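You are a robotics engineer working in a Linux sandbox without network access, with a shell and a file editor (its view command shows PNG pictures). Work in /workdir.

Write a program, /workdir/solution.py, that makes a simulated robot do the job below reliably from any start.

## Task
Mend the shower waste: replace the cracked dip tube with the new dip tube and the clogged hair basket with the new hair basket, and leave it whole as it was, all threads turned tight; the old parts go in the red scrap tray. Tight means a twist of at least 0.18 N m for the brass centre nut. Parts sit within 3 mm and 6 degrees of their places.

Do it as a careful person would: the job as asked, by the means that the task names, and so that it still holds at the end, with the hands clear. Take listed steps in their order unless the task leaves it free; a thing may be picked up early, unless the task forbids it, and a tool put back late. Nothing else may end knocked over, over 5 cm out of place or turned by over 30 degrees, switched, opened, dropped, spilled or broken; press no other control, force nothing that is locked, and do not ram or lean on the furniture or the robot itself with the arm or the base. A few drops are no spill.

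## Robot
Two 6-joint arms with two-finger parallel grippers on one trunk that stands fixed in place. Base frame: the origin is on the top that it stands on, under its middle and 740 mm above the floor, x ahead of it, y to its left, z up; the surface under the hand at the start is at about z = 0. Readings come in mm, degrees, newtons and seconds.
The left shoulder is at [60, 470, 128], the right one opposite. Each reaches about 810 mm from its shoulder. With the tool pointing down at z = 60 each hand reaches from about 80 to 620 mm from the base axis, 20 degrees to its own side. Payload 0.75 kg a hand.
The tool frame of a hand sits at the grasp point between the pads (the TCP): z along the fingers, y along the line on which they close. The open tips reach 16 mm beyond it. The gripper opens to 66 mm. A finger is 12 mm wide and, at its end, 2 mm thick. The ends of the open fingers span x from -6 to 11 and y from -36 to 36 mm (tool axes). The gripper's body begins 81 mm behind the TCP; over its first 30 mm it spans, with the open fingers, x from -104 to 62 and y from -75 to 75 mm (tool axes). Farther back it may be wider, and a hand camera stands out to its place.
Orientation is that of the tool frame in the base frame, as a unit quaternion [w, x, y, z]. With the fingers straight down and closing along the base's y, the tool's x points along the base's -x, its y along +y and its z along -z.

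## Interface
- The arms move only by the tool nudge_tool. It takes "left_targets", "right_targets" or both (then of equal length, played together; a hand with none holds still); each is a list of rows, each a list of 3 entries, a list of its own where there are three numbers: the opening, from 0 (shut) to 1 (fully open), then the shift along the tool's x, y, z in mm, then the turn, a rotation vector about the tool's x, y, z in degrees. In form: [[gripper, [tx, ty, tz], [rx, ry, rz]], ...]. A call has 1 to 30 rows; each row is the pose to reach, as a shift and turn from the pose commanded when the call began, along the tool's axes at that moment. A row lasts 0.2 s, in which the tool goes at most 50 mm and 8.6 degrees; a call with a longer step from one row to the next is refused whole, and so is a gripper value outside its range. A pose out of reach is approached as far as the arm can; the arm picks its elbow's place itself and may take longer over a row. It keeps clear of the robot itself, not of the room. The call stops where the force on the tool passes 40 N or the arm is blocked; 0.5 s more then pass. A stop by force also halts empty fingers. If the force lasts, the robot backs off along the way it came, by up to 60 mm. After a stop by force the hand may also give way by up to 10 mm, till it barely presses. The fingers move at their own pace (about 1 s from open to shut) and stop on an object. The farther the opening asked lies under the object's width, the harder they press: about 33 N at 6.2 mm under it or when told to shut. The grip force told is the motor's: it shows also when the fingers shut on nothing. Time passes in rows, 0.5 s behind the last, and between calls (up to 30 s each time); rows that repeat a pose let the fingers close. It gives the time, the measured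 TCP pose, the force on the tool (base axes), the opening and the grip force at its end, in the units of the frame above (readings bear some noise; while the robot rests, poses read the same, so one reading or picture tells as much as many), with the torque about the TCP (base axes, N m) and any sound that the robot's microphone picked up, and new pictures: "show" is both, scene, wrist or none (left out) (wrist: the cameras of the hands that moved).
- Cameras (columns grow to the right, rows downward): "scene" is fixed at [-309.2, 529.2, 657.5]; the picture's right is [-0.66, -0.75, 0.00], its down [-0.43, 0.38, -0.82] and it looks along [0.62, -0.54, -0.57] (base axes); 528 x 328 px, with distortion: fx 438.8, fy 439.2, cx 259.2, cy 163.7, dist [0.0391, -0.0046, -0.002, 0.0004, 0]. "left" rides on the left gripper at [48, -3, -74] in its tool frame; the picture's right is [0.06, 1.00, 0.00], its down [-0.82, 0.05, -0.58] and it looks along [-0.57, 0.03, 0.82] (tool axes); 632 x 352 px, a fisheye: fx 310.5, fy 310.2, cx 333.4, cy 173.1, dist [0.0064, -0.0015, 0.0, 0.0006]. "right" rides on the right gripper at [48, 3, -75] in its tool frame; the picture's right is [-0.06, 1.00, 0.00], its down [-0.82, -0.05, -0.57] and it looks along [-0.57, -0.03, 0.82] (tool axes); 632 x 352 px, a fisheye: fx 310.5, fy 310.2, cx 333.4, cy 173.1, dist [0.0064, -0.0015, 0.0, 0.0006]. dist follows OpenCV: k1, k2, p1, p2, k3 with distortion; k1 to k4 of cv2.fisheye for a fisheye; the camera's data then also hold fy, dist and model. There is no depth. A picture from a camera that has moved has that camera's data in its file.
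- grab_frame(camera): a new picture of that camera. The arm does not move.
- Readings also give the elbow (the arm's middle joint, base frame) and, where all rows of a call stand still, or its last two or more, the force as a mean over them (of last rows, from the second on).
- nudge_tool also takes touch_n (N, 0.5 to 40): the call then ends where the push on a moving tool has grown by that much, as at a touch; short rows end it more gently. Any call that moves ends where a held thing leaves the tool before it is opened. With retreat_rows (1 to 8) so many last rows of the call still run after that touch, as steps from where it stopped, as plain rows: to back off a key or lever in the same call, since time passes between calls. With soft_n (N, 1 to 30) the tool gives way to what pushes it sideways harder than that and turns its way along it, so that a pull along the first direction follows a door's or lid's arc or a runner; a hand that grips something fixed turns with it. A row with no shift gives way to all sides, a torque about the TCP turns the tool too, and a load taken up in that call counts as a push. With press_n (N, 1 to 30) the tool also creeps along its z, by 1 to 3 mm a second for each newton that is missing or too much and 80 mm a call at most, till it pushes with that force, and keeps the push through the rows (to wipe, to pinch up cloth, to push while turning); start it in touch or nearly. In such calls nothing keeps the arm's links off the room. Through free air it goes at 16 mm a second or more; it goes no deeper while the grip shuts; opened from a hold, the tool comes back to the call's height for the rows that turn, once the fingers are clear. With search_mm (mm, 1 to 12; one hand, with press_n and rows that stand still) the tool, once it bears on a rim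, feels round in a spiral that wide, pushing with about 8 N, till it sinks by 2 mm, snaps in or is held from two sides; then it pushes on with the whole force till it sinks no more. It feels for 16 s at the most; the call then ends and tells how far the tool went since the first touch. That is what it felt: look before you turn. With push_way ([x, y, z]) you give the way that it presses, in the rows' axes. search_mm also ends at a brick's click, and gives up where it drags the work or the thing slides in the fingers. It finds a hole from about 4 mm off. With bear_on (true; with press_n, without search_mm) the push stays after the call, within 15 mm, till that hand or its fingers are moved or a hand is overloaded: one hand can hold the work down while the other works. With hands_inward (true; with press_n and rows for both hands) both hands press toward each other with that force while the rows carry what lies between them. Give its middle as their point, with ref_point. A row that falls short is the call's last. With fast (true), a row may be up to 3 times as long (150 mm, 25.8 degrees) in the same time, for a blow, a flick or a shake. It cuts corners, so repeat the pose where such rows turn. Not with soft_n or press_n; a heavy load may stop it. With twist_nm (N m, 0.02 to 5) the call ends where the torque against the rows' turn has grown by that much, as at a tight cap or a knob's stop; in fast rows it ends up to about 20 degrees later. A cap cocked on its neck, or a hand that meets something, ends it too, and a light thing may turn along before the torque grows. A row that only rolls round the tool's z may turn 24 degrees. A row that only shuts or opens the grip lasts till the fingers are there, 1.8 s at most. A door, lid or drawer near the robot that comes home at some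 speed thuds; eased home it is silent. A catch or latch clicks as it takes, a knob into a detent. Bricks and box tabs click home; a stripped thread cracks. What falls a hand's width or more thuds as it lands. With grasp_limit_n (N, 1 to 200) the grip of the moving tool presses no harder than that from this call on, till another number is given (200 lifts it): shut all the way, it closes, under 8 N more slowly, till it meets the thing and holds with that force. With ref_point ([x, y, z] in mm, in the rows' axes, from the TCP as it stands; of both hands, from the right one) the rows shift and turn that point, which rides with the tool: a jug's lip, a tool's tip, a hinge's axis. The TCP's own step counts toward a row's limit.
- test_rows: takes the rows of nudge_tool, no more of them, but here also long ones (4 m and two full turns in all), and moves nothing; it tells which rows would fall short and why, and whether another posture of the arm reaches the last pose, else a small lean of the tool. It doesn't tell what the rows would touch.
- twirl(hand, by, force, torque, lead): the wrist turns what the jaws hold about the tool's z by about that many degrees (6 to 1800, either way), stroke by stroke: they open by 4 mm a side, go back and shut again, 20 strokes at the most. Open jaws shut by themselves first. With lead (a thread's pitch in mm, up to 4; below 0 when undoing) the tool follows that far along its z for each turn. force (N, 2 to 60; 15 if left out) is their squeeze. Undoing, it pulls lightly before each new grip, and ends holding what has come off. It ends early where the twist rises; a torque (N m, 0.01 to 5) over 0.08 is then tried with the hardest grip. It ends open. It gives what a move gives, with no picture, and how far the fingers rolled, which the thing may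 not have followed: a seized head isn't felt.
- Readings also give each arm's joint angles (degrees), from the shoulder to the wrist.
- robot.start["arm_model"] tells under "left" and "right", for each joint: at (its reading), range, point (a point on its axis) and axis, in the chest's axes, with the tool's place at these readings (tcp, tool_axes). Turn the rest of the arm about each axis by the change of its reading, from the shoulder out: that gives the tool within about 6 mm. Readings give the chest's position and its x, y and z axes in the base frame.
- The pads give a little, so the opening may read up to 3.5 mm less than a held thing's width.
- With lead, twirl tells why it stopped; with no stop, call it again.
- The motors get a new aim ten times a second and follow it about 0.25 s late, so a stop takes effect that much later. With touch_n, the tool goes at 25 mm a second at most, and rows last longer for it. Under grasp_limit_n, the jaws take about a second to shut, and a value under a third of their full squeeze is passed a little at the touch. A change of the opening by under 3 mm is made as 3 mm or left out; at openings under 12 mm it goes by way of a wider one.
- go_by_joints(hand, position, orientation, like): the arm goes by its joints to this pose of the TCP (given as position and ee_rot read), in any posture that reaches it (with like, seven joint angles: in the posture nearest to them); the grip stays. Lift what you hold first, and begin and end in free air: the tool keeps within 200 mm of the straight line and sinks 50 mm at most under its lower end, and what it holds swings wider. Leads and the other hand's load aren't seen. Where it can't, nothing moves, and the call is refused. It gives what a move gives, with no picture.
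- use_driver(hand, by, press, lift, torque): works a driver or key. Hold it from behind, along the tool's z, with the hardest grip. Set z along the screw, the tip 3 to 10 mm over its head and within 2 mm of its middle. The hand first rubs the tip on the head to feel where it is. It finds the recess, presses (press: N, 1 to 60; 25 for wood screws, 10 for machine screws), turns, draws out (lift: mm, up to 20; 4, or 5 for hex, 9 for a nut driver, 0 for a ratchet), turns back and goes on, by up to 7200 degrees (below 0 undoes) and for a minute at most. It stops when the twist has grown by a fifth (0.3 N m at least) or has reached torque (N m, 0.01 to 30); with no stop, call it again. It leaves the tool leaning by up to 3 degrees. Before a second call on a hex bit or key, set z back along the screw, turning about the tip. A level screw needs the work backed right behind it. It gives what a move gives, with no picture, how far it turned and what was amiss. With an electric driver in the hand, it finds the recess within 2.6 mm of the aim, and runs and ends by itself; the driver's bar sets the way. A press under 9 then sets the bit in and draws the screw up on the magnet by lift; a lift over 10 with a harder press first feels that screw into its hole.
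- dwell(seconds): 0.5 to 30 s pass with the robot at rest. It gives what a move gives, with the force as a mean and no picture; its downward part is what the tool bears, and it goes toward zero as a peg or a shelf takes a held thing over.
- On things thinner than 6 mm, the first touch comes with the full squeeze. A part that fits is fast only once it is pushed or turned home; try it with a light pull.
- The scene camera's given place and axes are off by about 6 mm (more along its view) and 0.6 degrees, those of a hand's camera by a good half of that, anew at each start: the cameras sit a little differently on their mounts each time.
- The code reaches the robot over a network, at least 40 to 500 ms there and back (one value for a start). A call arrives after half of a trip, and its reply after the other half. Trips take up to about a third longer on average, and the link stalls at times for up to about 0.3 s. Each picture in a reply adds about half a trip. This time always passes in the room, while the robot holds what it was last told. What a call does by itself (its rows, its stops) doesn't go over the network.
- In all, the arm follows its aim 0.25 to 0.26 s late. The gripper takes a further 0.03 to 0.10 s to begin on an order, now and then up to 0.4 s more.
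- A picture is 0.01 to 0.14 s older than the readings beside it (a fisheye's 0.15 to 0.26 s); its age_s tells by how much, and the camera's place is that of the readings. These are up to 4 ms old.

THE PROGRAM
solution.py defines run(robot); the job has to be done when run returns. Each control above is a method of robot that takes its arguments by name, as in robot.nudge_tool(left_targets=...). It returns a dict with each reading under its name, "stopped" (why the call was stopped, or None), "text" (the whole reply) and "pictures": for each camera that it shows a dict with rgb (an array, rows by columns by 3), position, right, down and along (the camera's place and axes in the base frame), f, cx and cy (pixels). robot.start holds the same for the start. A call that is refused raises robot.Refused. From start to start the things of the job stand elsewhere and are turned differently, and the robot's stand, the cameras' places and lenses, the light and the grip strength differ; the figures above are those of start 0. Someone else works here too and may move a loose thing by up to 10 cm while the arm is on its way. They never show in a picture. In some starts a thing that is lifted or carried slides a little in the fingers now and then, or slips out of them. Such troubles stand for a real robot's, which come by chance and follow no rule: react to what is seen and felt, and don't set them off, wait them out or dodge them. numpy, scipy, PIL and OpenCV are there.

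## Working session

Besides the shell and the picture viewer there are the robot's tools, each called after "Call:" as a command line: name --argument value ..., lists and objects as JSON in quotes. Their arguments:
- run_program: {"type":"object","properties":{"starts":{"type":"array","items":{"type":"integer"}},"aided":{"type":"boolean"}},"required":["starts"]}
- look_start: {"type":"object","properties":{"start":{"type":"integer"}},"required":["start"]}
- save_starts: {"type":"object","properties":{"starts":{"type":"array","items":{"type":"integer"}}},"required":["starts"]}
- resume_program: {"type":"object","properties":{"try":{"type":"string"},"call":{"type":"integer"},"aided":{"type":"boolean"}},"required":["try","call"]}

Start 0 reads:
time_s: 0.0
left_position: [311.0, 167.0, 235.7]
left_ee_rot: [-0.005, 0.002, 1.0, 0.007]
left_force: [0.2, 0.3, 0.2]
left_wrist_torque: [0.0, 0.0, 0.04]
left_width: 66.0
left_gripper_force: 0.0
left_joint angles: [50.4, 7.4, 0.0, 79.3, 0.0, 94.4, 50.1]
left_elbow: [122.0, 395.0, 418.0]
right_position: [313.7, -160.6, 236.1]
right_ee_rot: [-0.005, -0.003, 1.0, -0.006]
right_force: [0.8, 0.6, -0.8]
right_wrist_torque: [-0.05, -0.03, -0.03]
right_width: 66.0
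right_gripper_force: 0.1
right_joint angles: [50.6, 8.6, 0.0, 77.6, 0.1, 94.7, 50.2]
right_elbow: [126.0, -390.0, 416.1]
chest position: [-0.2, -0.0, 128.1]
chest axes: [[1.0, 0.0004, 0.0], [-0.0004, 1.0, 0.0], [0.0, 0.0, 1.0]]
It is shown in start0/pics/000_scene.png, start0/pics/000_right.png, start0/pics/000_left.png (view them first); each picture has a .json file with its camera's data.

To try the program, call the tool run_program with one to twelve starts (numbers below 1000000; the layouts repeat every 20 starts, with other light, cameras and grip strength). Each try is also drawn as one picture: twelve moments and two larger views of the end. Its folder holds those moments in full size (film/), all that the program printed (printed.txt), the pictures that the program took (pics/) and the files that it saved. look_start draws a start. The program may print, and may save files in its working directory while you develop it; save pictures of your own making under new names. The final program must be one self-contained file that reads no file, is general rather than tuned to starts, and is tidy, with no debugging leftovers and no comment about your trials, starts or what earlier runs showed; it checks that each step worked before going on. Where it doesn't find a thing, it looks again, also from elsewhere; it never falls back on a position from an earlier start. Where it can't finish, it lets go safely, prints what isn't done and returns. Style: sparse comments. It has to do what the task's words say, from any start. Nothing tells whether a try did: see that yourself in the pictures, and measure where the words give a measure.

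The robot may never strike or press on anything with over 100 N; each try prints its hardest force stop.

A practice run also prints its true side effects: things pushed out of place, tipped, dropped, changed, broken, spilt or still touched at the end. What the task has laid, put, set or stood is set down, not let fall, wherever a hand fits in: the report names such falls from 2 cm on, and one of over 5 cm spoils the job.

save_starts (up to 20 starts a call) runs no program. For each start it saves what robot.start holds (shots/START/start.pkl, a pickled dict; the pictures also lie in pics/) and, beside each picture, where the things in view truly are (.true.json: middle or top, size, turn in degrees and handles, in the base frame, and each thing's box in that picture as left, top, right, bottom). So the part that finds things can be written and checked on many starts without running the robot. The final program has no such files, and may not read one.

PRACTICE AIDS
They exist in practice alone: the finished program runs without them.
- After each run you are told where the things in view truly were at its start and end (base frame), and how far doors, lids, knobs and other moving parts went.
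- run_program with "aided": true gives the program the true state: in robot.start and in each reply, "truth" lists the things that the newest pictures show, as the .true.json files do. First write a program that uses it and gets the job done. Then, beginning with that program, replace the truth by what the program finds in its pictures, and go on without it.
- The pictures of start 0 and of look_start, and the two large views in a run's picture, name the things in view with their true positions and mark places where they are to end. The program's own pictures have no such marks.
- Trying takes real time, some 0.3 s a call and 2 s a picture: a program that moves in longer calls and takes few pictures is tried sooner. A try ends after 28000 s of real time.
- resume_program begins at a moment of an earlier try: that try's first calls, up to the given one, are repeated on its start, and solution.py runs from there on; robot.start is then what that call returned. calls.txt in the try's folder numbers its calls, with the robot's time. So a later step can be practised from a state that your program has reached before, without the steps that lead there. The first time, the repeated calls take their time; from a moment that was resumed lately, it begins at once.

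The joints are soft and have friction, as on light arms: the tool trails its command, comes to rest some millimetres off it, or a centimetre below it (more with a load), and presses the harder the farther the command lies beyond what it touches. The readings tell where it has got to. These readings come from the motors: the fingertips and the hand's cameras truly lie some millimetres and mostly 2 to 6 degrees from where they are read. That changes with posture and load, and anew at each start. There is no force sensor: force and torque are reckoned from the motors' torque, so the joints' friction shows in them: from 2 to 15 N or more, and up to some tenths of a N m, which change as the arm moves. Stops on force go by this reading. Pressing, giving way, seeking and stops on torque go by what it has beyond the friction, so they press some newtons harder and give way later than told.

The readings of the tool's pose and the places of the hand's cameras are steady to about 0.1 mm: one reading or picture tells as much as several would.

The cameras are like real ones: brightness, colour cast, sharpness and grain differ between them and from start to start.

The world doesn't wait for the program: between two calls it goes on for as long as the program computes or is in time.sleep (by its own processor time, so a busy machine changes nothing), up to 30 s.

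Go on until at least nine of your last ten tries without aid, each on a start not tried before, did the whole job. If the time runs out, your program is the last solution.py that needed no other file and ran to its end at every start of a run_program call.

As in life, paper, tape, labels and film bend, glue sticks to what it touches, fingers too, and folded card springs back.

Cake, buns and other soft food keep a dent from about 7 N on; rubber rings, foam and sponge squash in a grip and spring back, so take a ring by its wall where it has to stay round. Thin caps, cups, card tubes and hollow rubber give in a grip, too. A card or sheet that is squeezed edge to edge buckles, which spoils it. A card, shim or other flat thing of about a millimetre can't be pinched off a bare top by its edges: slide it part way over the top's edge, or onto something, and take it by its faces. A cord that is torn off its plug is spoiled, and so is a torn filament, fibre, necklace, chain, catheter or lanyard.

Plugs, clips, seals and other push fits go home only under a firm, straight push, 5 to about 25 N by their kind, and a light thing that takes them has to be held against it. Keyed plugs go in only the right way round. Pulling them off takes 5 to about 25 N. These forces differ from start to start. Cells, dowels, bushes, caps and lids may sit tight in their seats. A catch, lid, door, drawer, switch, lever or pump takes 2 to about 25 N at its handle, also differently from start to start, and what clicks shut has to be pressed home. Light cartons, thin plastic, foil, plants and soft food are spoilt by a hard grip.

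```bash
cd /workdir; ls -laR . | head -50; cat start0/pics/*.json; nproc; free -g; python3 -V; pip list 2>/dev/null
```

```text
.:
total 16
drwxr-xr-x  4 agent agent 4096 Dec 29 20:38 .
drwxr-xr-x 22 root  root  4096 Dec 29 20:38 ..
drwxr-xr-x  2 agent agent 4096 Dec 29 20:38 pics
drwxr-xr-x  3 agent agent 4096 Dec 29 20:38 start0

./pics:
total 8
drwxr-xr-x 2 agent agent 4096 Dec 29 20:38 .
drwxr-xr-x 4 agent agent 4096 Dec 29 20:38 ..

./start0:
total 12
drwxr-xr-x 3 agent agent 4096 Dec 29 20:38 .
drwxr-xr-x 4 agent agent 4096 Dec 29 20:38 ..
drwxr-xr-x 2 agent agent 4096 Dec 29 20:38 pics

./start0/pics:
total 896
drwxr-xr-x 2 agent agent   4096 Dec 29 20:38 .
drwxr-xr-x 3 agent agent   4096 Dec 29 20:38 ..
-rw-r--r-- 1 agent agent    267 Jan  1  1970 000_left.json
-rw-r--r-- 1 agent agent 290099 Jan  1  1970 000_left.png
-rw-r--r-- 1 agent agent    270 Jan  1  1970 000_right.json
-rw-r--r-- 1 agent agent 286094 Jan  1  1970 000_right.png
-rw-r--r-- 1 agent agent    274 Jan  1  1970 000_scene.json
-rw-r--r-- 1 agent agent 317475 Jan  1  1970 000_scene.png
{"position": [263.4, 162.9, 310.7], "right": [-0.0583, 0.9982, 0.0138], "down": [0.823, 0.0402, 0.5666], "along": [0.5651, 0.0444, -0.8239], "f": 310.5, "cx": 333.4, "cy": 173.1, "fy": 310.2, "dist": [0.0064, -0.0015, 0.0, 0.0006], "model": "fisheye", "age_s": 0.237}{"position": [266.7, -157.3, 311.4], "right": [0.0511, 0.9986, -0.0124], "down": [0.8232, -0.035, 0.5667], "along": [0.5654, -0.0391, -0.8238], "f": 310.5, "cx": 333.4, "cy": 173.1, "fy": 310.2, "dist": [0.0064, -0.0015, 0.0, 0.0006], "model": "fisheye", "age_s": 0.203}{"position": [-309.2, 529.2, 657.5], "right": [-0.661, -0.7504, 0.0], "down": [-0.4288, 0.3778, -0.8206], "along": [0.6158, -0.5424, -0.5715], "f": 438.8, "cx": 259.2, "cy": 163.7, "fy":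 439.2, "dist": [0.0391, -0.0046, -0.002, 0.0004, 0], "model": "radial", "age_s": 0.019}2
               total        used        free      shared  buff/cache   available
Mem:               3           0           3           0           0           3
Swap:              0           0           0
Python 3.13.15
```

View /workdir/start0/pics/000_scene.png

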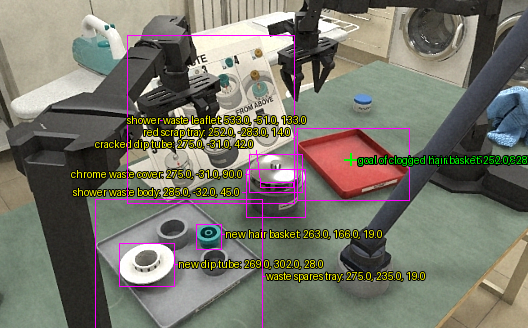

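View /workdir/start0/pics/000_right.png

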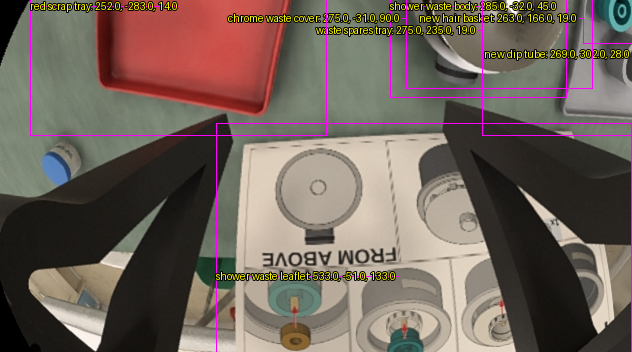

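View /workdir/start0/pics/000_left.png

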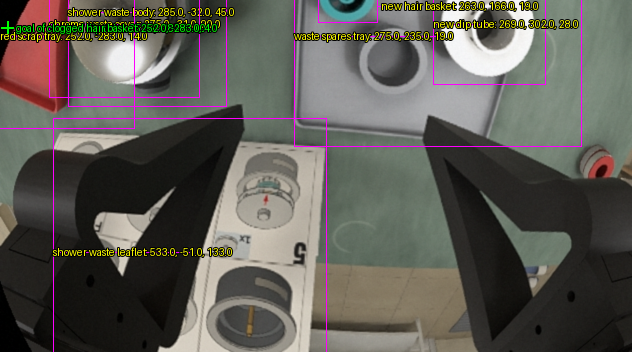

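Call:
save_starts --starts '[0,1,2,3,4,5,6,7,8,9,10,11,12,13,14,15,16,17,18,19]'

```text
shots/0: start.pkl, pics/000_scene.true.json, pics/000_right.true.json, pics/000_left.true.json
shots/1: start.pkl, pics/000_scene.true.json, pics/000_right.true.json, pics/000_left.true.json
shots/2: start.pkl, pics/000_scene.true.json, pics/000_right.true.json, pics/000_left.true.json
shots/3: start.pkl, pics/000_scene.true.json, pics/000_right.true.json, pics/000_left.true.json
shots/4: start.pkl, pics/000_scene.true.json, pics/000_right.true.json, pics/000_left.true.json
shots/5: start.pkl, pics/000_scene.true.json, pics/000_right.true.json, pics/000_left.true.json
shots/6: start.pkl, pics/000_scene.true.json, pics/000_right.true.json, pics/000_left.true.json
shots/7: start.pkl, pics/000_scene.true.json, pics/000_right.true.json, pics/000_left.true.json
shots/8: start.pkl, pics/000_scene.true.json, pics/000_right.true.json, pics/000_left.true.json
shots/9: start.pkl, pics/000_scene.true.json, pics/000_right.true.json, pics/000_left.true.json
shots/10: start.pkl, pics/000_scene.true.json, pics/000_right.true.json, pics/000_left.true.json
shots/11: start.pkl, pics/000_scene.true.json, pics/000_right.true.json, pics/000_left.true.json
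shots/12: start.pkl, pics/000_scene.true.json, pics/000_right.true.json, pics/000_left.true.json
shots/13: start.pkl, pics/000_scene.true.json, pics/000_right.true.json, pics/000_left.true.json
shots/14: start.pkl, pics/000_scene.true.json, pics/000_right.true.json, pics/000_left.true.json
shots/15: start.pkl, pics/000_scene.true.json, pics/000_right.true.json, pics/000_left.true.json
shots/16: start.pkl, pics/000_scene.true.json, pics/000_right.true.json, pics/000_left.true.json
shots/17: start.pkl, pics/000_scene.true.json, pics/000_right.true.json, pics/000_left.true.json
shots/18: start.pkl, pics/000_scene.true.json, pics/000_right.true.json, pics/000_left.true.json
shots/19: start.pkl, pics/000_scene.true.json, pics/000_right.true.json, pics/000_left.true.json
```

```bash
cd /workdir; ls shots/0 shots/0/pics; cat shots/0/pics/000_scene.true.json; echo; python3 -c "
import pickle
d=pickle.load(open('shots/0/start.pkl','rb'))
for k,v in d.items():
    if k=='pictures':
        for c,p in v.items(): print(c,{a:(b if a!='rgb' else b.shape) for a,b in p.items()})
    else: print(k,v)
"; python3 -c "import cv2,scipy,numpy,PIL;print(cv2.__version__,scipy.__version__,numpy.__version__,PIL.__version__)"; python3 -c "import matplotlib"; python3 -c "import torch"; python3 -c "import sklearn"; python3 -c "import mujoco"; which gcc
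```

```text
shots/0:
pics
start.pkl

shots/0/pics:
000_left.json
000_left.png
000_left.true.json
000_right.json
000_right.png
000_right.true.json
000_scene.json
000_scene.png
000_scene.true.json
{"time_s": 0.0, "things": [{"name": "shower waste body", "centre": [285.0, -32.0, 45.0], "size": [132.0, 153.0, 89.0], "yaw": -95.0, "tilt": 0, "foot_top_z": [0.0, 89.0], "box": [246, 169, 305, 217]}, {"name": "new dip tube", "centre": [269.0, 302.0, 28.0], "size": [99.0, 99.0, 48.0], "yaw": -171.0, "tilt": 0, "foot_top_z": [4.0, 52.0], "box": [119, 243, 174, 286]}, {"name": "new hair basket", "centre": [263.0, 166.0, 19.0], "size": [49.0, 49.0, 30.0], "yaw": -88.0, "tilt": 0, "foot_top_z": [4.0, 34.0], "box": [196, 224, 221, 249]}, {"name": "chrome waste cover", "centre": [275.0, -31.0, 90.0], "size": [116.0, 116.0, 45.0], "yaw": -95.0, "tilt": 0, "foot_top_z": [67.0, 112.0], "box": [249, 154, 302, 192]}, {"name": "cracked dip tube", "centre": [275.0, -31.0, 42.0], "size": [99.0, 99.0, 48.0], "yaw": -95.0, "tilt": 0, "foot_top_z": [18.0, 66.0], "box": [260, 182, 293, 187]}, {"name": "red scrap tray", "top": [252.0, -283.0, 4.0], "size": [188.0, 228.0], "yaw": -108.0}, {"name": "waste spares tray", "centre": [275.0, 235.0, 19.0], "size": [228.0, 268.0, 38.0], "yaw": -90.0, "tilt": 0, "foot_top_z": [0.0, 38.0], "box": [95, 199, 262, 331]}, {"name": "red scrap tray", "centre": [252.0, -283.0, 14.0], "size": [200.0, 240.0, 28.0], "yaw": -108.0, "tilt": 0, "foot_top_z": [0.0, 28.0], "box": [297, 128, 409, 200]}, {"name": "shower waste leaflet", "centre": [533.0, -51.0, 133.0], "size": [420.0, 193.0, 265.0], "yaw": -90.0, "tilt": 0, "foot_top_z": [0.0, 265.0], "box": [127, 35, 294, 203]}]}
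stopped None
text time_s: 0.0
left_position: [311.0, 167.0, 235.7]
left_ee_rot: [-0.005, 0.002, 1.0, 0.007]
left_force: [0.2, 0.3, 0.2]
left_wrist_torque: [0.0, 0.0, 0.04]
left_width: 66.0
left_gripper_force: 0.0
left_joint angles: [50.4, 7.4, 0.0, 79.3, 0.0, 94.4, 50.1]
left_elbow: [122.0, 395.0, 418.0]
right_position: [313.7, -160.6, 236.1]
right_ee_rot: [-0.005, -0.003, 1.0, -0.006]
right_force: [0.8, 0.6, -0.8]
right_wrist_torque: [-0.05, -0.03, -0.03]
right_width: 66.0
right_gripper_force: 0.1
right_joint angles: [50.6, 8.6, 0.0, 77.6, 0.1, 94.7, 50.2]
right_elbow: [126.0, -390.0, 416.1]
chest position: [-0.2, -0.0, 128.1]
chest axes: [[1.0, 0.0004, 0.0], [-0.0004, 1.0, 0.0], [0.0, 0.0, 1.0]]
time_s 0.0
left_position [311.0, 167.0, 235.7]
left_ee_rot [-0.005, 0.002, 1.0, 0.007]
left_force [0.2, 0.3, 0.2]
left_wrist_torque [0.0, 0.0, 0.04]
left_width 66.0
left_gripper_force 0.0
left_joint angles [50.4, 7.4, 0.0, 79.3, 0.0, 94.4, 50.1]
left_elbow [122.0, 395.0, 418.0]
right_position [313.7, -160.6, 236.1]
right_ee_rot [-0.005, -0.003, 1.0, -0.006]
right_force [0.8, 0.6, -0.8]
right_wrist_torque [-0.05, -0.03, -0.03]
right_width 66.0
right_gripper_force 0.1
right_joint angles [50.6, 8.6, 0.0, 77.6, 0.1, 94.7, 50.2]
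right_elbow [126.0, -390.0, 416.1]
chest position [-0.2, -0.0, 128.1]
chest axes [[1.0, 0.0004, 0.0], [-0.0004, 1.0, 0.0], [0.0, 0.0, 1.0]]
scene {'position': array([-309.2,  529.2,  657.5]), 'right': array([-0.661 , -0.7504,  0.    ]), 'down': array([-0.4288,  0.3778, -0.8206]), 'along': array([ 0.6158, -0.5424, -0.5715]), 'f': 438.8, 'cx': 259.2, 'cy': 163.7, 'fy': 439.2, 'dist': array([ 0.0391, -0.0046, -0.002 ,  0.0004,  0.    ]), 'model': 'radial', 'age_s': 0.019, 'rgb': (328, 528, 3)}
right {'position': array([ 266.7, -157.3,  311.4]), 'right': array([ 0.0511,  0.9986, -0.0124]), 'down': array([ 0.8232, -0.035 ,  0.5667]), 'along': array([ 0.5654, -0.0391, -0.8238]), 'f': 310.5, 'cx': 333.4, 'cy': 173.1, 'fy': 310.2, 'dist': array([ 0.0064, -0.0015,  0.    ,  0.0006]), 'model': 'fisheye', 'age_s': 0.203, 'rgb': (352, 632, 3)}
left {'position': array([263.4, 162.9, 310.7]), 'right': array([-0.0583,  0.9982,  0.0138]), 'down': array([0.823 , 0.0402, 0.5666]), 'along': array([ 0.5651,  0.0444, -0.8239]), 'f': 310.5, 'cx': 333.4, 'cy': 173.1, 'fy': 310.2, 'dist': array([ 0.0064, -0.0015,  0.    ,  0.0006]), 'model': 'fisheye', 'age_s': 0.237, 'rgb': (352, 632, 3)}
arm_model {'left': {'at': [50.37, 7.37, 0.01, 79.25, -0.01, 94.38, 50.13], 'range': [[-175.0, 175.0], [-104.0, 70.0], [0.0, 0.0], [2.0, 178.0], [-175.0, 175.0], [-105.0, 126.0], [-175.0, 175.0]], 'point': [[60.0, 470.0, -48.0], [60.0, 470.0, 0.0], [60.0, 470.0, 0.0], [122.2, 394.9, 289.9], [249.6, 241.1, 301.7], [313.2, 164.2, 307.6], [312.1, 165.6, 202.9]], 'axis': [[0.0, 0.0, -1.0], [0.7702, 0.6378, 0.0], [0.0, 0.0, 0.0], [0.7702, 0.6378, 0.0], [-0.6367, 0.7689, -0.0589], [0.7702, 0.6378, 0.0001], [0.011, -0.0135, 0.9998]], 'slides': [False, False, False, False, False, False, False], 'tcp': [311.1, 166.9, 107.9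], 'tool_axes': [[-0.9999, 0.0033, 0.0103], [0.0034, 0.9999, 0.0135], [-0.0102, 0.0135, -0.9999]]}, 'right': {'at': [50.64, 8.6, 0.0, 77.59, 0.08, 94.74, 50.24], 'range': [[-175.0, 175.0], [-104.0, 70.0], [0.0, 0.0], [2.0, 178.0], [-175.0, 175.0], [-105.0, 126.0], [-175.0, 175.0]], 'point': [[60.0, -470.0, -48.0], [60.0, -470.0, 0.0], [60.0, -470.0, 0.0], [125.8, -389.8, 287.8], [252.3, -235.5, 301.1], [315.6, -158.4, 307.7], [314.4, -159.6, 203.0]], 'axis': [[0.0, 0.0, 1.0], [-0.7732, 0.6342, 0.0], [0.0, 0.0, 0.0], [-0.7732, 0.6342, 0.0], [0.6328, 0.7715, 0.0665], [-0.7732, 0.6341, 0.0014], [-0.0113, -0.0117, -0.9999]], 'slides': [False, False, False, False, False, False, False], 'tcp': [313.4, -160.7, 108.0], 'tool_axes': [[-0.9999, -0.0062, 0.0106], [-0.0063, 0.9999, -0.0116], [-0.0105, -0.0116, -0.9999]]}}
4.12.0 1.16.1 2.3.5 12.3.0Traceback (most recent call last):
  File "<string>", line 1, in <module>
    import matplotlib
ModuleNotFoundError: No module named 'matplotlib'
Traceback (most recent call last):
  File "<string>", line 1, in <module>
    import torch
ModuleNotFoundError: No module named 'torch'
Traceback (most recent call last):
  File "<string>", line 1, in <module>
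    import sklearn
ModuleNotFoundError: No module named 'sklearn'
which: no gcc in (/usr/local/sbin:/usr/local/bin:/usr/sbin:/usr/bin:/sbin:/bin)
```

```bash
cd /workdir; python3 -c "
import json
for s in range(20):
    th={}
    for c in ['scene','left','right']:
        for t in json.load(open(f'shots/{s}/pics/000_{c}.true.json'))['things']:
            if 'centre' in t: th[t['name']]=t
    print(s)
    for n,t in th.items(): print('   ',n,t['centre'],t['size'],t['yaw'],t['foot_top_z'])
" | head -200
python3 -c "
import pickle,numpy as np
from PIL import Image
ims=[pickle.load(open(f'shots/{s}/start.pkl','rb'))['pictures']['scene']['rgb'] for s in range(20)]
print([i.shape for i in ims])
for k in range(2):
    W=Image.new('RGB',(528*3,328*4))
    for i in range(10): W.paste(Image.fromarray(ims[k*10+i]),(i%3*528,i//3*328))
    W.save(f'/tmp/m{k}.png')
"
```

```text
0
    shower waste body [285.0, -32.0, 45.0] [132.0, 153.0, 89.0] -95.0 [0.0, 89.0]
    new dip tube [269.0, 302.0, 28.0] [99.0, 99.0, 48.0] -171.0 [4.0, 52.0]
    new hair basket [263.0, 166.0, 19.0] [49.0, 49.0, 30.0] -88.0 [4.0, 34.0]
    chrome waste cover [275.0, -31.0, 90.0] [116.0, 116.0, 45.0] -95.0 [67.0, 112.0]
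    cracked dip tube [275.0, -31.0, 42.0] [99.0, 99.0, 48.0] -95.0 [18.0, 66.0]
    waste spares tray [275.0, 235.0, 19.0] [228.0, 268.0, 38.0] -90.0 [0.0, 38.0]
    red scrap tray [252.0, -283.0, 14.0] [200.0, 240.0, 28.0] -108.0 [0.0, 28.0]
    shower waste leaflet [533.0, -51.0, 133.0] [420.0, 193.0, 265.0] -90.0 [0.0, 265.0]
1
    shower waste body [204.0, -27.0, 45.0] [132.0, 153.0, 89.0] -76.0 [0.0, 89.0]
    new dip tube [316.0, 295.0, 28.0] [99.0, 99.0, 48.0] 53.0 [3.0, 54.0]
    new hair basket [199.0, 262.0, 19.0] [49.0, 49.0, 30.0] -167.0 [4.0, 34.0]
    chrome waste cover [194.0, -29.0, 90.0] [116.0, 116.0, 45.0] -76.0 [67.0, 112.0]
    shower waste leaflet [527.0, -18.0, 133.0] [420.0, 193.0, 265.0] -88.0 [0.0, 265.0]
    red scrap tray [285.0, -242.0, 14.0] [200.0, 240.0, 28.0] -91.0 [0.0, 28.0]
    waste spares tray [275.0, 235.0, 19.0] [228.0, 268.0, 38.0] -90.0 [0.0, 38.0]
2
    shower waste body [354.0, -116.0, 45.0] [132.0, 153.0, 89.0] -70.0 [0.0, 89.0]
    new dip tube [362.0, 187.0, 29.0] [99.0, 99.0, 48.0] -21.0 [3.0, 55.0]
    new hair basket [250.0, 154.0, 19.0] [49.0, 49.0, 30.0] -1.0 [4.0, 34.0]
    chrome waste cover [344.0, -120.0, 90.0] [116.0, 116.0, 45.0] -70.0 [67.0, 112.0]
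    waste spares tray [302.0, 144.0, 19.0] [228.0, 268.0, 38.0] -88.0 [0.0, 38.0]
    red scrap tray [288.0, -349.0, 14.0] [200.0, 240.0, 28.0] -87.0 [0.0, 28.0]
    shower waste leaflet [570.0, -100.0, 133.0] [420.0, 193.0, 265.0] -90.0 [0.0, 265.0]
3
    shower waste body [335.0, 52.0, 45.0] [132.0, 153.0, 89.0] -131.0 [0.0, 89.0]
    new dip tube [387.0, 342.0, 29.0] [99.0, 99.0, 48.0] 111.0 [2.0, 56.0]
    new hair basket [250.0, 266.0, 21.0] [49.0, 49.0, 30.0] -90.0 [6.0, 36.0]
    chrome waste cover [327.0, 59.0, 90.0] [116.0, 116.0, 45.0] -131.0 [67.0, 112.0]
    waste spares tray [320.0, 306.0, 19.0] [228.0, 268.0, 38.0] -90.0 [0.0, 38.0]
    red scrap tray [283.0, -230.0, 14.0] [200.0, 240.0, 28.0] -113.0 [0.0, 28.0]
    shower waste leaflet [576.0, 117.0, 133.0] [420.0, 193.0, 265.0] -91.0 [0.0, 265.0]
    thread tape reel [462.0, 607.0, 23.0] [54.0, 51.0, 15.0] -90.0 [15.0, 30.0]
4
    shower waste body [349.0, -59.0, 45.0] [132.0, 153.0, 89.0] -76.0 [0.0, 89.0]
    new dip tube [347.0, 194.0, 30.0] [99.0, 99.0, 48.0] -93.0 [6.0, 54.0]
    new hair basket [257.0, 219.0, 20.0] [49.0, 49.0, 30.0] 9.0 [3.0, 37.0]
    chrome waste cover [339.0, -62.0, 90.0] [116.0, 116.0, 45.0] -76.0 [67.0, 112.0]
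    red scrap tray [275.0, -305.0, 14.0] [200.0, 240.0, 28.0] -76.0 [0.0, 28.0]
    waste spares tray [303.0, 216.0, 19.0] [228.0, 268.0, 38.0] -93.0 [0.0, 38.0]
    shower waste leaflet [579.0, -43.0, 133.0] [420.0, 193.0, 265.0] -88.0 [0.0, 265.0]
5
    shower waste body [158.0, -14.0, 45.0] [132.0, 153.0, 89.0] -94.0 [0.0, 89.0]
    new dip tube [266.0, 227.0, 30.0] [99.0, 99.0, 48.0] -90.0 [6.0, 54.0]
    new hair basket [151.0, 206.0, 21.0] [49.0, 49.0, 30.0] -90.0 [6.0, 36.0]
    chrome waste cover [148.0, -13.0, 90.0] [116.0, 116.0, 45.0] -94.0 [67.0, 112.0]
    shower waste leaflet [483.0, 43.0, 133.0] [420.0, 193.0, 265.0] -90.0 [0.0, 265.0]
    waste spares tray [221.0, 247.0, 19.0] [228.0, 268.0, 38.0] -90.0 [0.0, 38.0]
    red scrap tray [183.0, -254.0, 14.0] [200.0, 240.0, 28.0] -99.0 [0.0, 28.0]
6
    shower waste body [328.0, 40.0, 45.0] [132.0, 153.0, 89.0] -62.0 [0.0, 89.0]
    new dip tube [370.0, 265.0, 30.0] [99.0, 99.0, 48.0] -90.0 [6.0, 54.0]
    new hair basket [255.0, 245.0, 21.0] [49.0, 49.0, 30.0] -90.0 [6.0, 36.0]
    chrome waste cover [319.0, 35.0, 90.0] [116.0, 116.0, 45.0] -62.0 [67.0, 112.0]
    waste spares tray [325.0, 285.0, 19.0] [228.0, 268.0, 38.0] -90.0 [0.0, 38.0]
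    shower waste leaflet [587.0, 44.0, 133.0] [420.0, 193.0, 265.0] -90.0 [0.0, 265.0]
    red scrap tray [252.0, -227.0, 14.0] [200.0, 240.0, 28.0] -66.0 [0.0, 28.0]
7
    shower waste body [275.0, -14.0, 45.0] [132.0, 153.0, 89.0] -49.0 [0.0, 89.0]
    new dip tube [317.0, 215.0, 30.0] [99.0, 99.0, 48.0] -91.0 [6.0, 54.0]
    new hair basket [199.0, 250.0, 19.0] [49.0, 49.0, 30.0] -39.0 [4.0, 34.0]
    chrome waste cover [268.0, -20.0, 90.0] [116.0, 116.0, 45.0] -49.0 [67.0, 112.0]
    cracked dip tube [268.0, -20.0, 42.0] [99.0, 99.0, 48.0] -49.0 [18.0, 66.0]
    clogged hair basket [268.0, -20.0, 60.0] [49.0, 49.0, 30.0] -49.0 [45.0, 75.0]
    waste spares tray [272.0, 235.0, 19.0] [228.0, 268.0, 38.0] -91.0 [0.0, 38.0]
    shower waste leaflet [522.0, -66.0, 133.0] [420.0, 193.0, 265.0] -89.0 [0.0, 265.0]
    red scrap tray [252.0, -265.0, 14.0] [200.0, 240.0, 28.0] -92.0 [0.0, 28.0]
8
    shower waste body [295.0, -52.0, 45.0] [132.0, 153.0, 89.0] -59.0 [0.0, 89.0]
    new dip tube [256.0, 255.0, 28.0] [99.0, 99.0, 48.0] 85.0 [4.0, 52.0]
    new hair basket [267.0, 127.0, 19.0] [49.0, 49.0, 30.0] 37.0 [4.0, 34.0]
    chrome waste cover [286.0, -57.0, 90.0] [116.0, 116.0, 45.0] -59.0 [67.0, 112.0]
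    cracked dip tube [286.0, -57.0, 42.0] [99.0, 99.0, 48.0] -59.0 [18.0, 66.0]
    clogged hair basket [286.0, -57.0, 60.0] [49.0, 49.0, 30.0] -59.0 [45.0, 75.0]
    waste spares tray [255.0, 191.0, 19.0] [228.0, 268.0, 38.0] -82.0 [0.0, 38.0]
    shower waste leaflet [573.0, -72.0, 133.0] [420.0, 193.0, 265.0] -88.0 [0.0, 265.0]
    red scrap tray [278.0, -327.0, 14.0] [200.0, 240.0, 28.0] -68.0 [0.0, 28.0]
9
    shower waste body [304.0, -12.0, 45.0] [132.0, 153.0, 89.0] -91.0 [0.0, 89.0]
    new dip tube [371.0, 251.0, 28.0] [99.0, 99.0, 48.0] 75.0 [4.0, 52.0]
    new hair basket [255.0, 145.0, 21.0] [49.0, 49.0, 30.0] -90.0 [6.0, 36.0]
    chrome waste cover [294.0, -12.0, 90.0] [116.0, 116.0, 45.0] -91.0 [67.0, 112.0]
    waste spares tray [325.0, 185.0, 19.0] [228.0, 268.0, 38.0] -90.0 [0.0, 38.0]
    shower waste leaflet [575.0, -72.0, 133.0] [420.0, 193.0, 265.0] -90.0 [0.0, 265.0]
    red scrap tray [307.0, -261.0, 14.0] [200.0, 240.0, 28.0] -75.0 [0.0, 28.0]
    thread tape reel [460.0, 510.0, 8.0] [54.0, 51.0, 15.0] -90.0 [0.0, 15.0]
10
    shower waste body [222.0, -59.0, 45.0] [132.0, 153.0, 89.0] -61.0 [0.0, 89.0]
    new dip tube [357.0, 194.0, 30.0] [99.0, 99.0, 48.0] -86.0 [6.0, 54.0]
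    new hair basket [255.0, 245.0, 19.0] [49.0, 49.0, 30.0] -103.0 [4.0, 34.0]
    chrome waste cover [213.0, -64.0, 90.0] [116.0, 116.0, 45.0] -61.0 [67.0, 112.0]
    waste spares tray [311.0, 210.0, 19.0] [228.0, 268.0, 38.0] -86.0 [0.0, 38.0]
    red scrap tray [323.0, -310.0, 14.0] [200.0, 240.0, 28.0] -79.0 [0.0, 28.0]
    shower waste leaflet [578.0, -60.0, 133.0] [420.0, 193.0, 265.0] -89.0 [0.0, 265.0]
    thread tape reel [462.0, 507.0, 23.0] [54.0, 51.0, 15.0] -90.0 [15.0, 30.0]
11
    shower waste body [252.0, -57.0, 45.0] [132.0, 153.0, 89.0] -78.0 [0.0, 89.0]
    new dip tube [345.0, 211.0, 29.0] [99.0, 99.0, 48.0] 2.0 [3.0, 55.0]
    new hair basket [281.0, 117.0, 19.0] [49.0, 49.0, 30.0] 164.0 [4.0, 34.0]
    chrome waste cover [242.0, -59.0, 90.0] [116.0, 116.0, 45.0] -78.0 [67.0, 112.0]
    cracked dip tube [242.0, -59.0, 42.0] [99.0, 99.0, 48.0] -78.0 [18.0, 66.0]
    clogged hair basket [242.0, -59.0, 60.0] [49.0, 49.0, 30.0] -78.0 [45.0, 75.0]
    waste spares tray [291.0, 168.0, 19.0] [228.0, 268.0, 38.0] -96.0 [0.0, 38.0]
    shower waste leaflet [570.0, 50.0, 133.0] [420.0, 193.0, 265.0] -92.0 [0.0, 265.0]
    red scrap tray [311.0, -332.0, 14.0] [200.0, 240.0, 28.0] -109.0 [0.0, 28.0]
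12
    shower waste body [201.0, 6.0, 45.0] [132.0, 153.0, 89.0] -86.0 [0.0, 89.0]
    new dip tube [261.0, 274.0, 29.0] [99.0, 99.0, 48.0] -119.0 [2.0, 56.0]
    new hair basket [146.0, 245.0, 19.0] [49.0, 49.0, 30.0] 126.0 [4.0, 34.0]
    chrome waste cover [191.0, 6.0, 90.0] [116.0, 116.0, 45.0] -86.0 [67.0, 112.0]
    tap grease tub [380.0, -560.0, 20.0] [55.0, 55.0, 40.0] -110.0 [0.0, 40.0]
    waste spares tray [225.0, 235.0, 19.0] [228.0, 268.0, 38.0] -90.0 [0.0, 38.0]
    shower waste leaflet [480.0, 13.0, 133.0] [420.0, 193.0, 265.0] -90.0 [0.0, 265.0]
    red scrap tray [197.0, -252.0, 14.0] [200.0, 240.0, 28.0] -59.0 [0.0, 28.0]
    thread tape reel [362.0, 557.0, 23.0] [54.0, 51.0, 15.0] -90.0 [15.0, 30.0]
13
    shower waste body [348.0, 12.0, 45.0] [132.0, 153.0, 89.0] -106.0 [0.0, 89.0]
    new dip tube [361.0, 246.0, 30.0] [99.0, 99.0, 48.0] -91.0 [6.0, 54.0]
    new hair basket [246.0, 228.0, 21.0] [49.0, 49.0, 30.0] -91.0 [6.0, 36.0]
    chrome waste cover [338.0, 15.0, 90.0] [116.0, 116.0, 45.0] -106.0 [67.0, 112.0]
    waste spares tray [317.0, 267.0, 19.0] [228.0, 268.0, 38.0] -91.0 [0.0, 38.0]
    shower waste leaflet [571.0, 3.0, 133.0] [420.0, 193.0, 265.0] -90.0 [0.0, 265.0]
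    red scrap tray [271.0, -235.0, 14.0] [200.0, 240.0, 28.0] -83.0 [0.0, 28.0]
14
    shower waste body [365.0, 11.0, 45.0] [132.0, 153.0, 89.0] -93.0 [0.0, 89.0]
    new dip tube [358.0, 238.0, 30.0] [99.0, 99.0, 48.0] -95.0 [6.0, 54.0]
    new hair basket [253.0, 290.0, 19.0] [49.0, 49.0, 30.0] 153.0 [4.0, 34.0]
    chrome waste cover [354.0, 12.0, 90.0] [116.0, 116.0, 45.0] -93.0 [67.0, 112.0]
    waste spares tray [315.0, 262.0, 19.0] [228.0, 268.0, 38.0] -95.0 [0.0, 38.0]
    red scrap tray [275.0, -191.0, 14.0] [200.0, 240.0, 28.0] -84.0 [0.0, 28.0]
    shower waste leaflet [577.0, 0.0, 133.0] [420.0, 193.0, 265.0] -92.0 [0.0, 265.0]
    thread tape reel [460.0, 560.0, 8.0] [54.0, 51.0, 15.0] -90.0 [0.0, 15.0]
15
    shower waste body [294.0, 8.0, 45.0] [132.0, 153.0, 89.0] -87.0 [0.0, 89.0]
    new dip tube [307.0, 240.0, 30.0] [99.0, 99.0, 48.0] -95.0 [6.0, 54.0]
    new hair basket [220.0, 293.0, 19.0] [49.0, 49.0, 30.0] 1.0 [4.0, 34.0]
    chrome waste cover [284.0, 7.0, 90.0] [116.0, 116.0, 45.0] -87.0 [67.0, 112.0]
    shower waste leaflet [521.0, 53.0, 133.0] [420.0, 193.0, 265.0] -91.0 [0.0, 265.0]
    red scrap tray [255.0, -202.0, 14.0] [200.0, 240.0, 28.0] -97.0 [0.0, 28.0]
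    waste spares tray [264.0, 264.0, 19.0] [228.0, 268.0, 38.0] -95.0 [0.0, 38.0]
16
    shower waste body [354.0, 11.0, 45.0] [132.0, 153.0, 89.0] -100.0 [0.0, 89.0]
    new dip tube [356.0, 234.0, 30.0] [99.0, 99.0, 48.0] -89.0 [6.0, 54.0]
    new hair basket [261.0, 275.0, 19.0] [49.0, 49.0, 30.0] -158.0 [4.0, 34.0]
    chrome waste cover [344.0, 13.0, 90.0] [116.0, 116.0, 45.0] -100.0 [67.0, 112.0]
    cracked dip tube [344.0, 13.0, 42.0] [99.0, 99.0, 48.0] -100.0 [18.0, 66.0]
    waste spares tray [310.0, 253.0, 19.0] [228.0, 268.0, 38.0] -89.0 [0.0, 38.0]
    shower waste leaflet [569.0, 3.0, 133.0] [420.0, 193.0, 265.0] -93.0 [0.0, 265.0]
    red scrap tray [265.0, -251.0, 14.0] [200.0, 240.0, 28.0] -73.0 [0.0, 28.0]
17
    shower waste body [263.0, -2.0, 45.0] [132.0, 153.0, 89.0] -113.0 [0.0, 89.0]
    new dip tube [320.0, 215.0, 30.0] [99.0, 99.0, 48.0] -90.0 [6.0, 54.0]
    new hair basket [205.0, 195.0, 21.0] [49.0, 49.0, 30.0] -90.0 [6.0, 36.0]
    chrome waste cover [254.0, 3.0, 90.0] [116.0, 116.0, 45.0] -113.0 [67.0, 112.0]
    waste spares tray [275.0, 235.0, 19.0] [228.0, 268.0, 38.0] -90.0 [0.0, 38.0]
    shower waste leaflet [522.0, -5.0, 133.0] [420.0, 193.0, 265.0] -90.0 [0.0, 265.0]
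    red scrap tray [254.0, -267.0, 14.0] [200.0, 240.0, 28.0] -116.0 [0.0, 28.0]
18
    shower waste body [249.0, 43.0, 45.0] [132.0, 153.0, 89.0] -109.0 [0.0, 89.0]
    new dip tube [362.0, 328.0, 28.0] [99.0, 99.0, 48.0] -102.0 [3.0, 54.0]
    new hair basket [256.0, 301.0, 19.0] [49.0, 49.0, 30.0] -82.0 [4.0, 34.0]
    chrome waste cover [240.0, 46.0, 90.0] [116.0, 116.0, 45.0] -109.0 [67.0, 112.0]
    cracked dip tube [240.0, 46.0, 42.0] [99.0, 99.0, 48.0] -109.0 [18.0, 66.0]
    waste spares tray [297.0, 279.0, 19.0] [228.0, 268.0, 38.0] -99.0 [0.0, 38.0]
    red scrap tray [308.0, -236.0, 14.0] [200.0, 240.0, 28.0] -83.0 [0.0, 28.0]
    shower waste leaflet [569.0, 90.0, 133.0] [420.0, 193.0, 265.0] -89.0 [0.0, 265.0]
    thread tape reel [460.0, 610.0, 8.0] [54.0, 51.0, 15.0] -90.0 [0.0, 15.0]
19
    shower waste body [268.0, 22.0, 45.0] [132.0, 153.0, 89.0] -97.0 [0.0, 89.0]
    new dip tube [326.0, 303.0, 28.0] [99.0, 99.0, 48.0] 13.0 [4.0, 52.0]
    new hair basket [319.0, 187.0, 19.0] [49.0, 49.0, 30.0] -78.0 [4.0, 34.0]
    chrome waste cover [257.0, 23.0, 90.0] [116.0, 116.0, 45.0] -97.0 [67.0, 112.0]
    cracked dip tube [257.0, 23.0, 42.0] [99.0, 99.0, 48.0] -97.0 [18.0, 66.0]
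    clogged hair basket [257.0, 23.0, 60.0] [49.0, 49.0, 30.0] -97.0 [45.0, 75.0]
    waste spares tray [325.0, 235.0, 19.0] [228.0, 268.0, 38.0] -90.0 [0.0, 38.0]
    shower waste leaflet [573.0, -36.0, 133.0] [420.0, 193.0, 265.0] -91.0 [0.0, 265.0]
    red scrap tray [260.0, -191.0, 14.0] [200.0, 240.0, 28.0] -100.0 [0.0, 28.0]
[(328, 528, 3), (328, 528, 3), (328, 528, 3), (328, 528, 3), (328, 528, 3), (328, 528, 3), (328, 528, 3), (328, 528, 3), (328, 528, 3), (328, 528, 3), (328, 528, 3), (328, 528, 3), (328, 528, 3), (328, 528, 3), (328, 528, 3), (328, 528, 3), (328, 528, 3), (328, 528, 3), (328, 528, 3), (328, 528, 3)]
```

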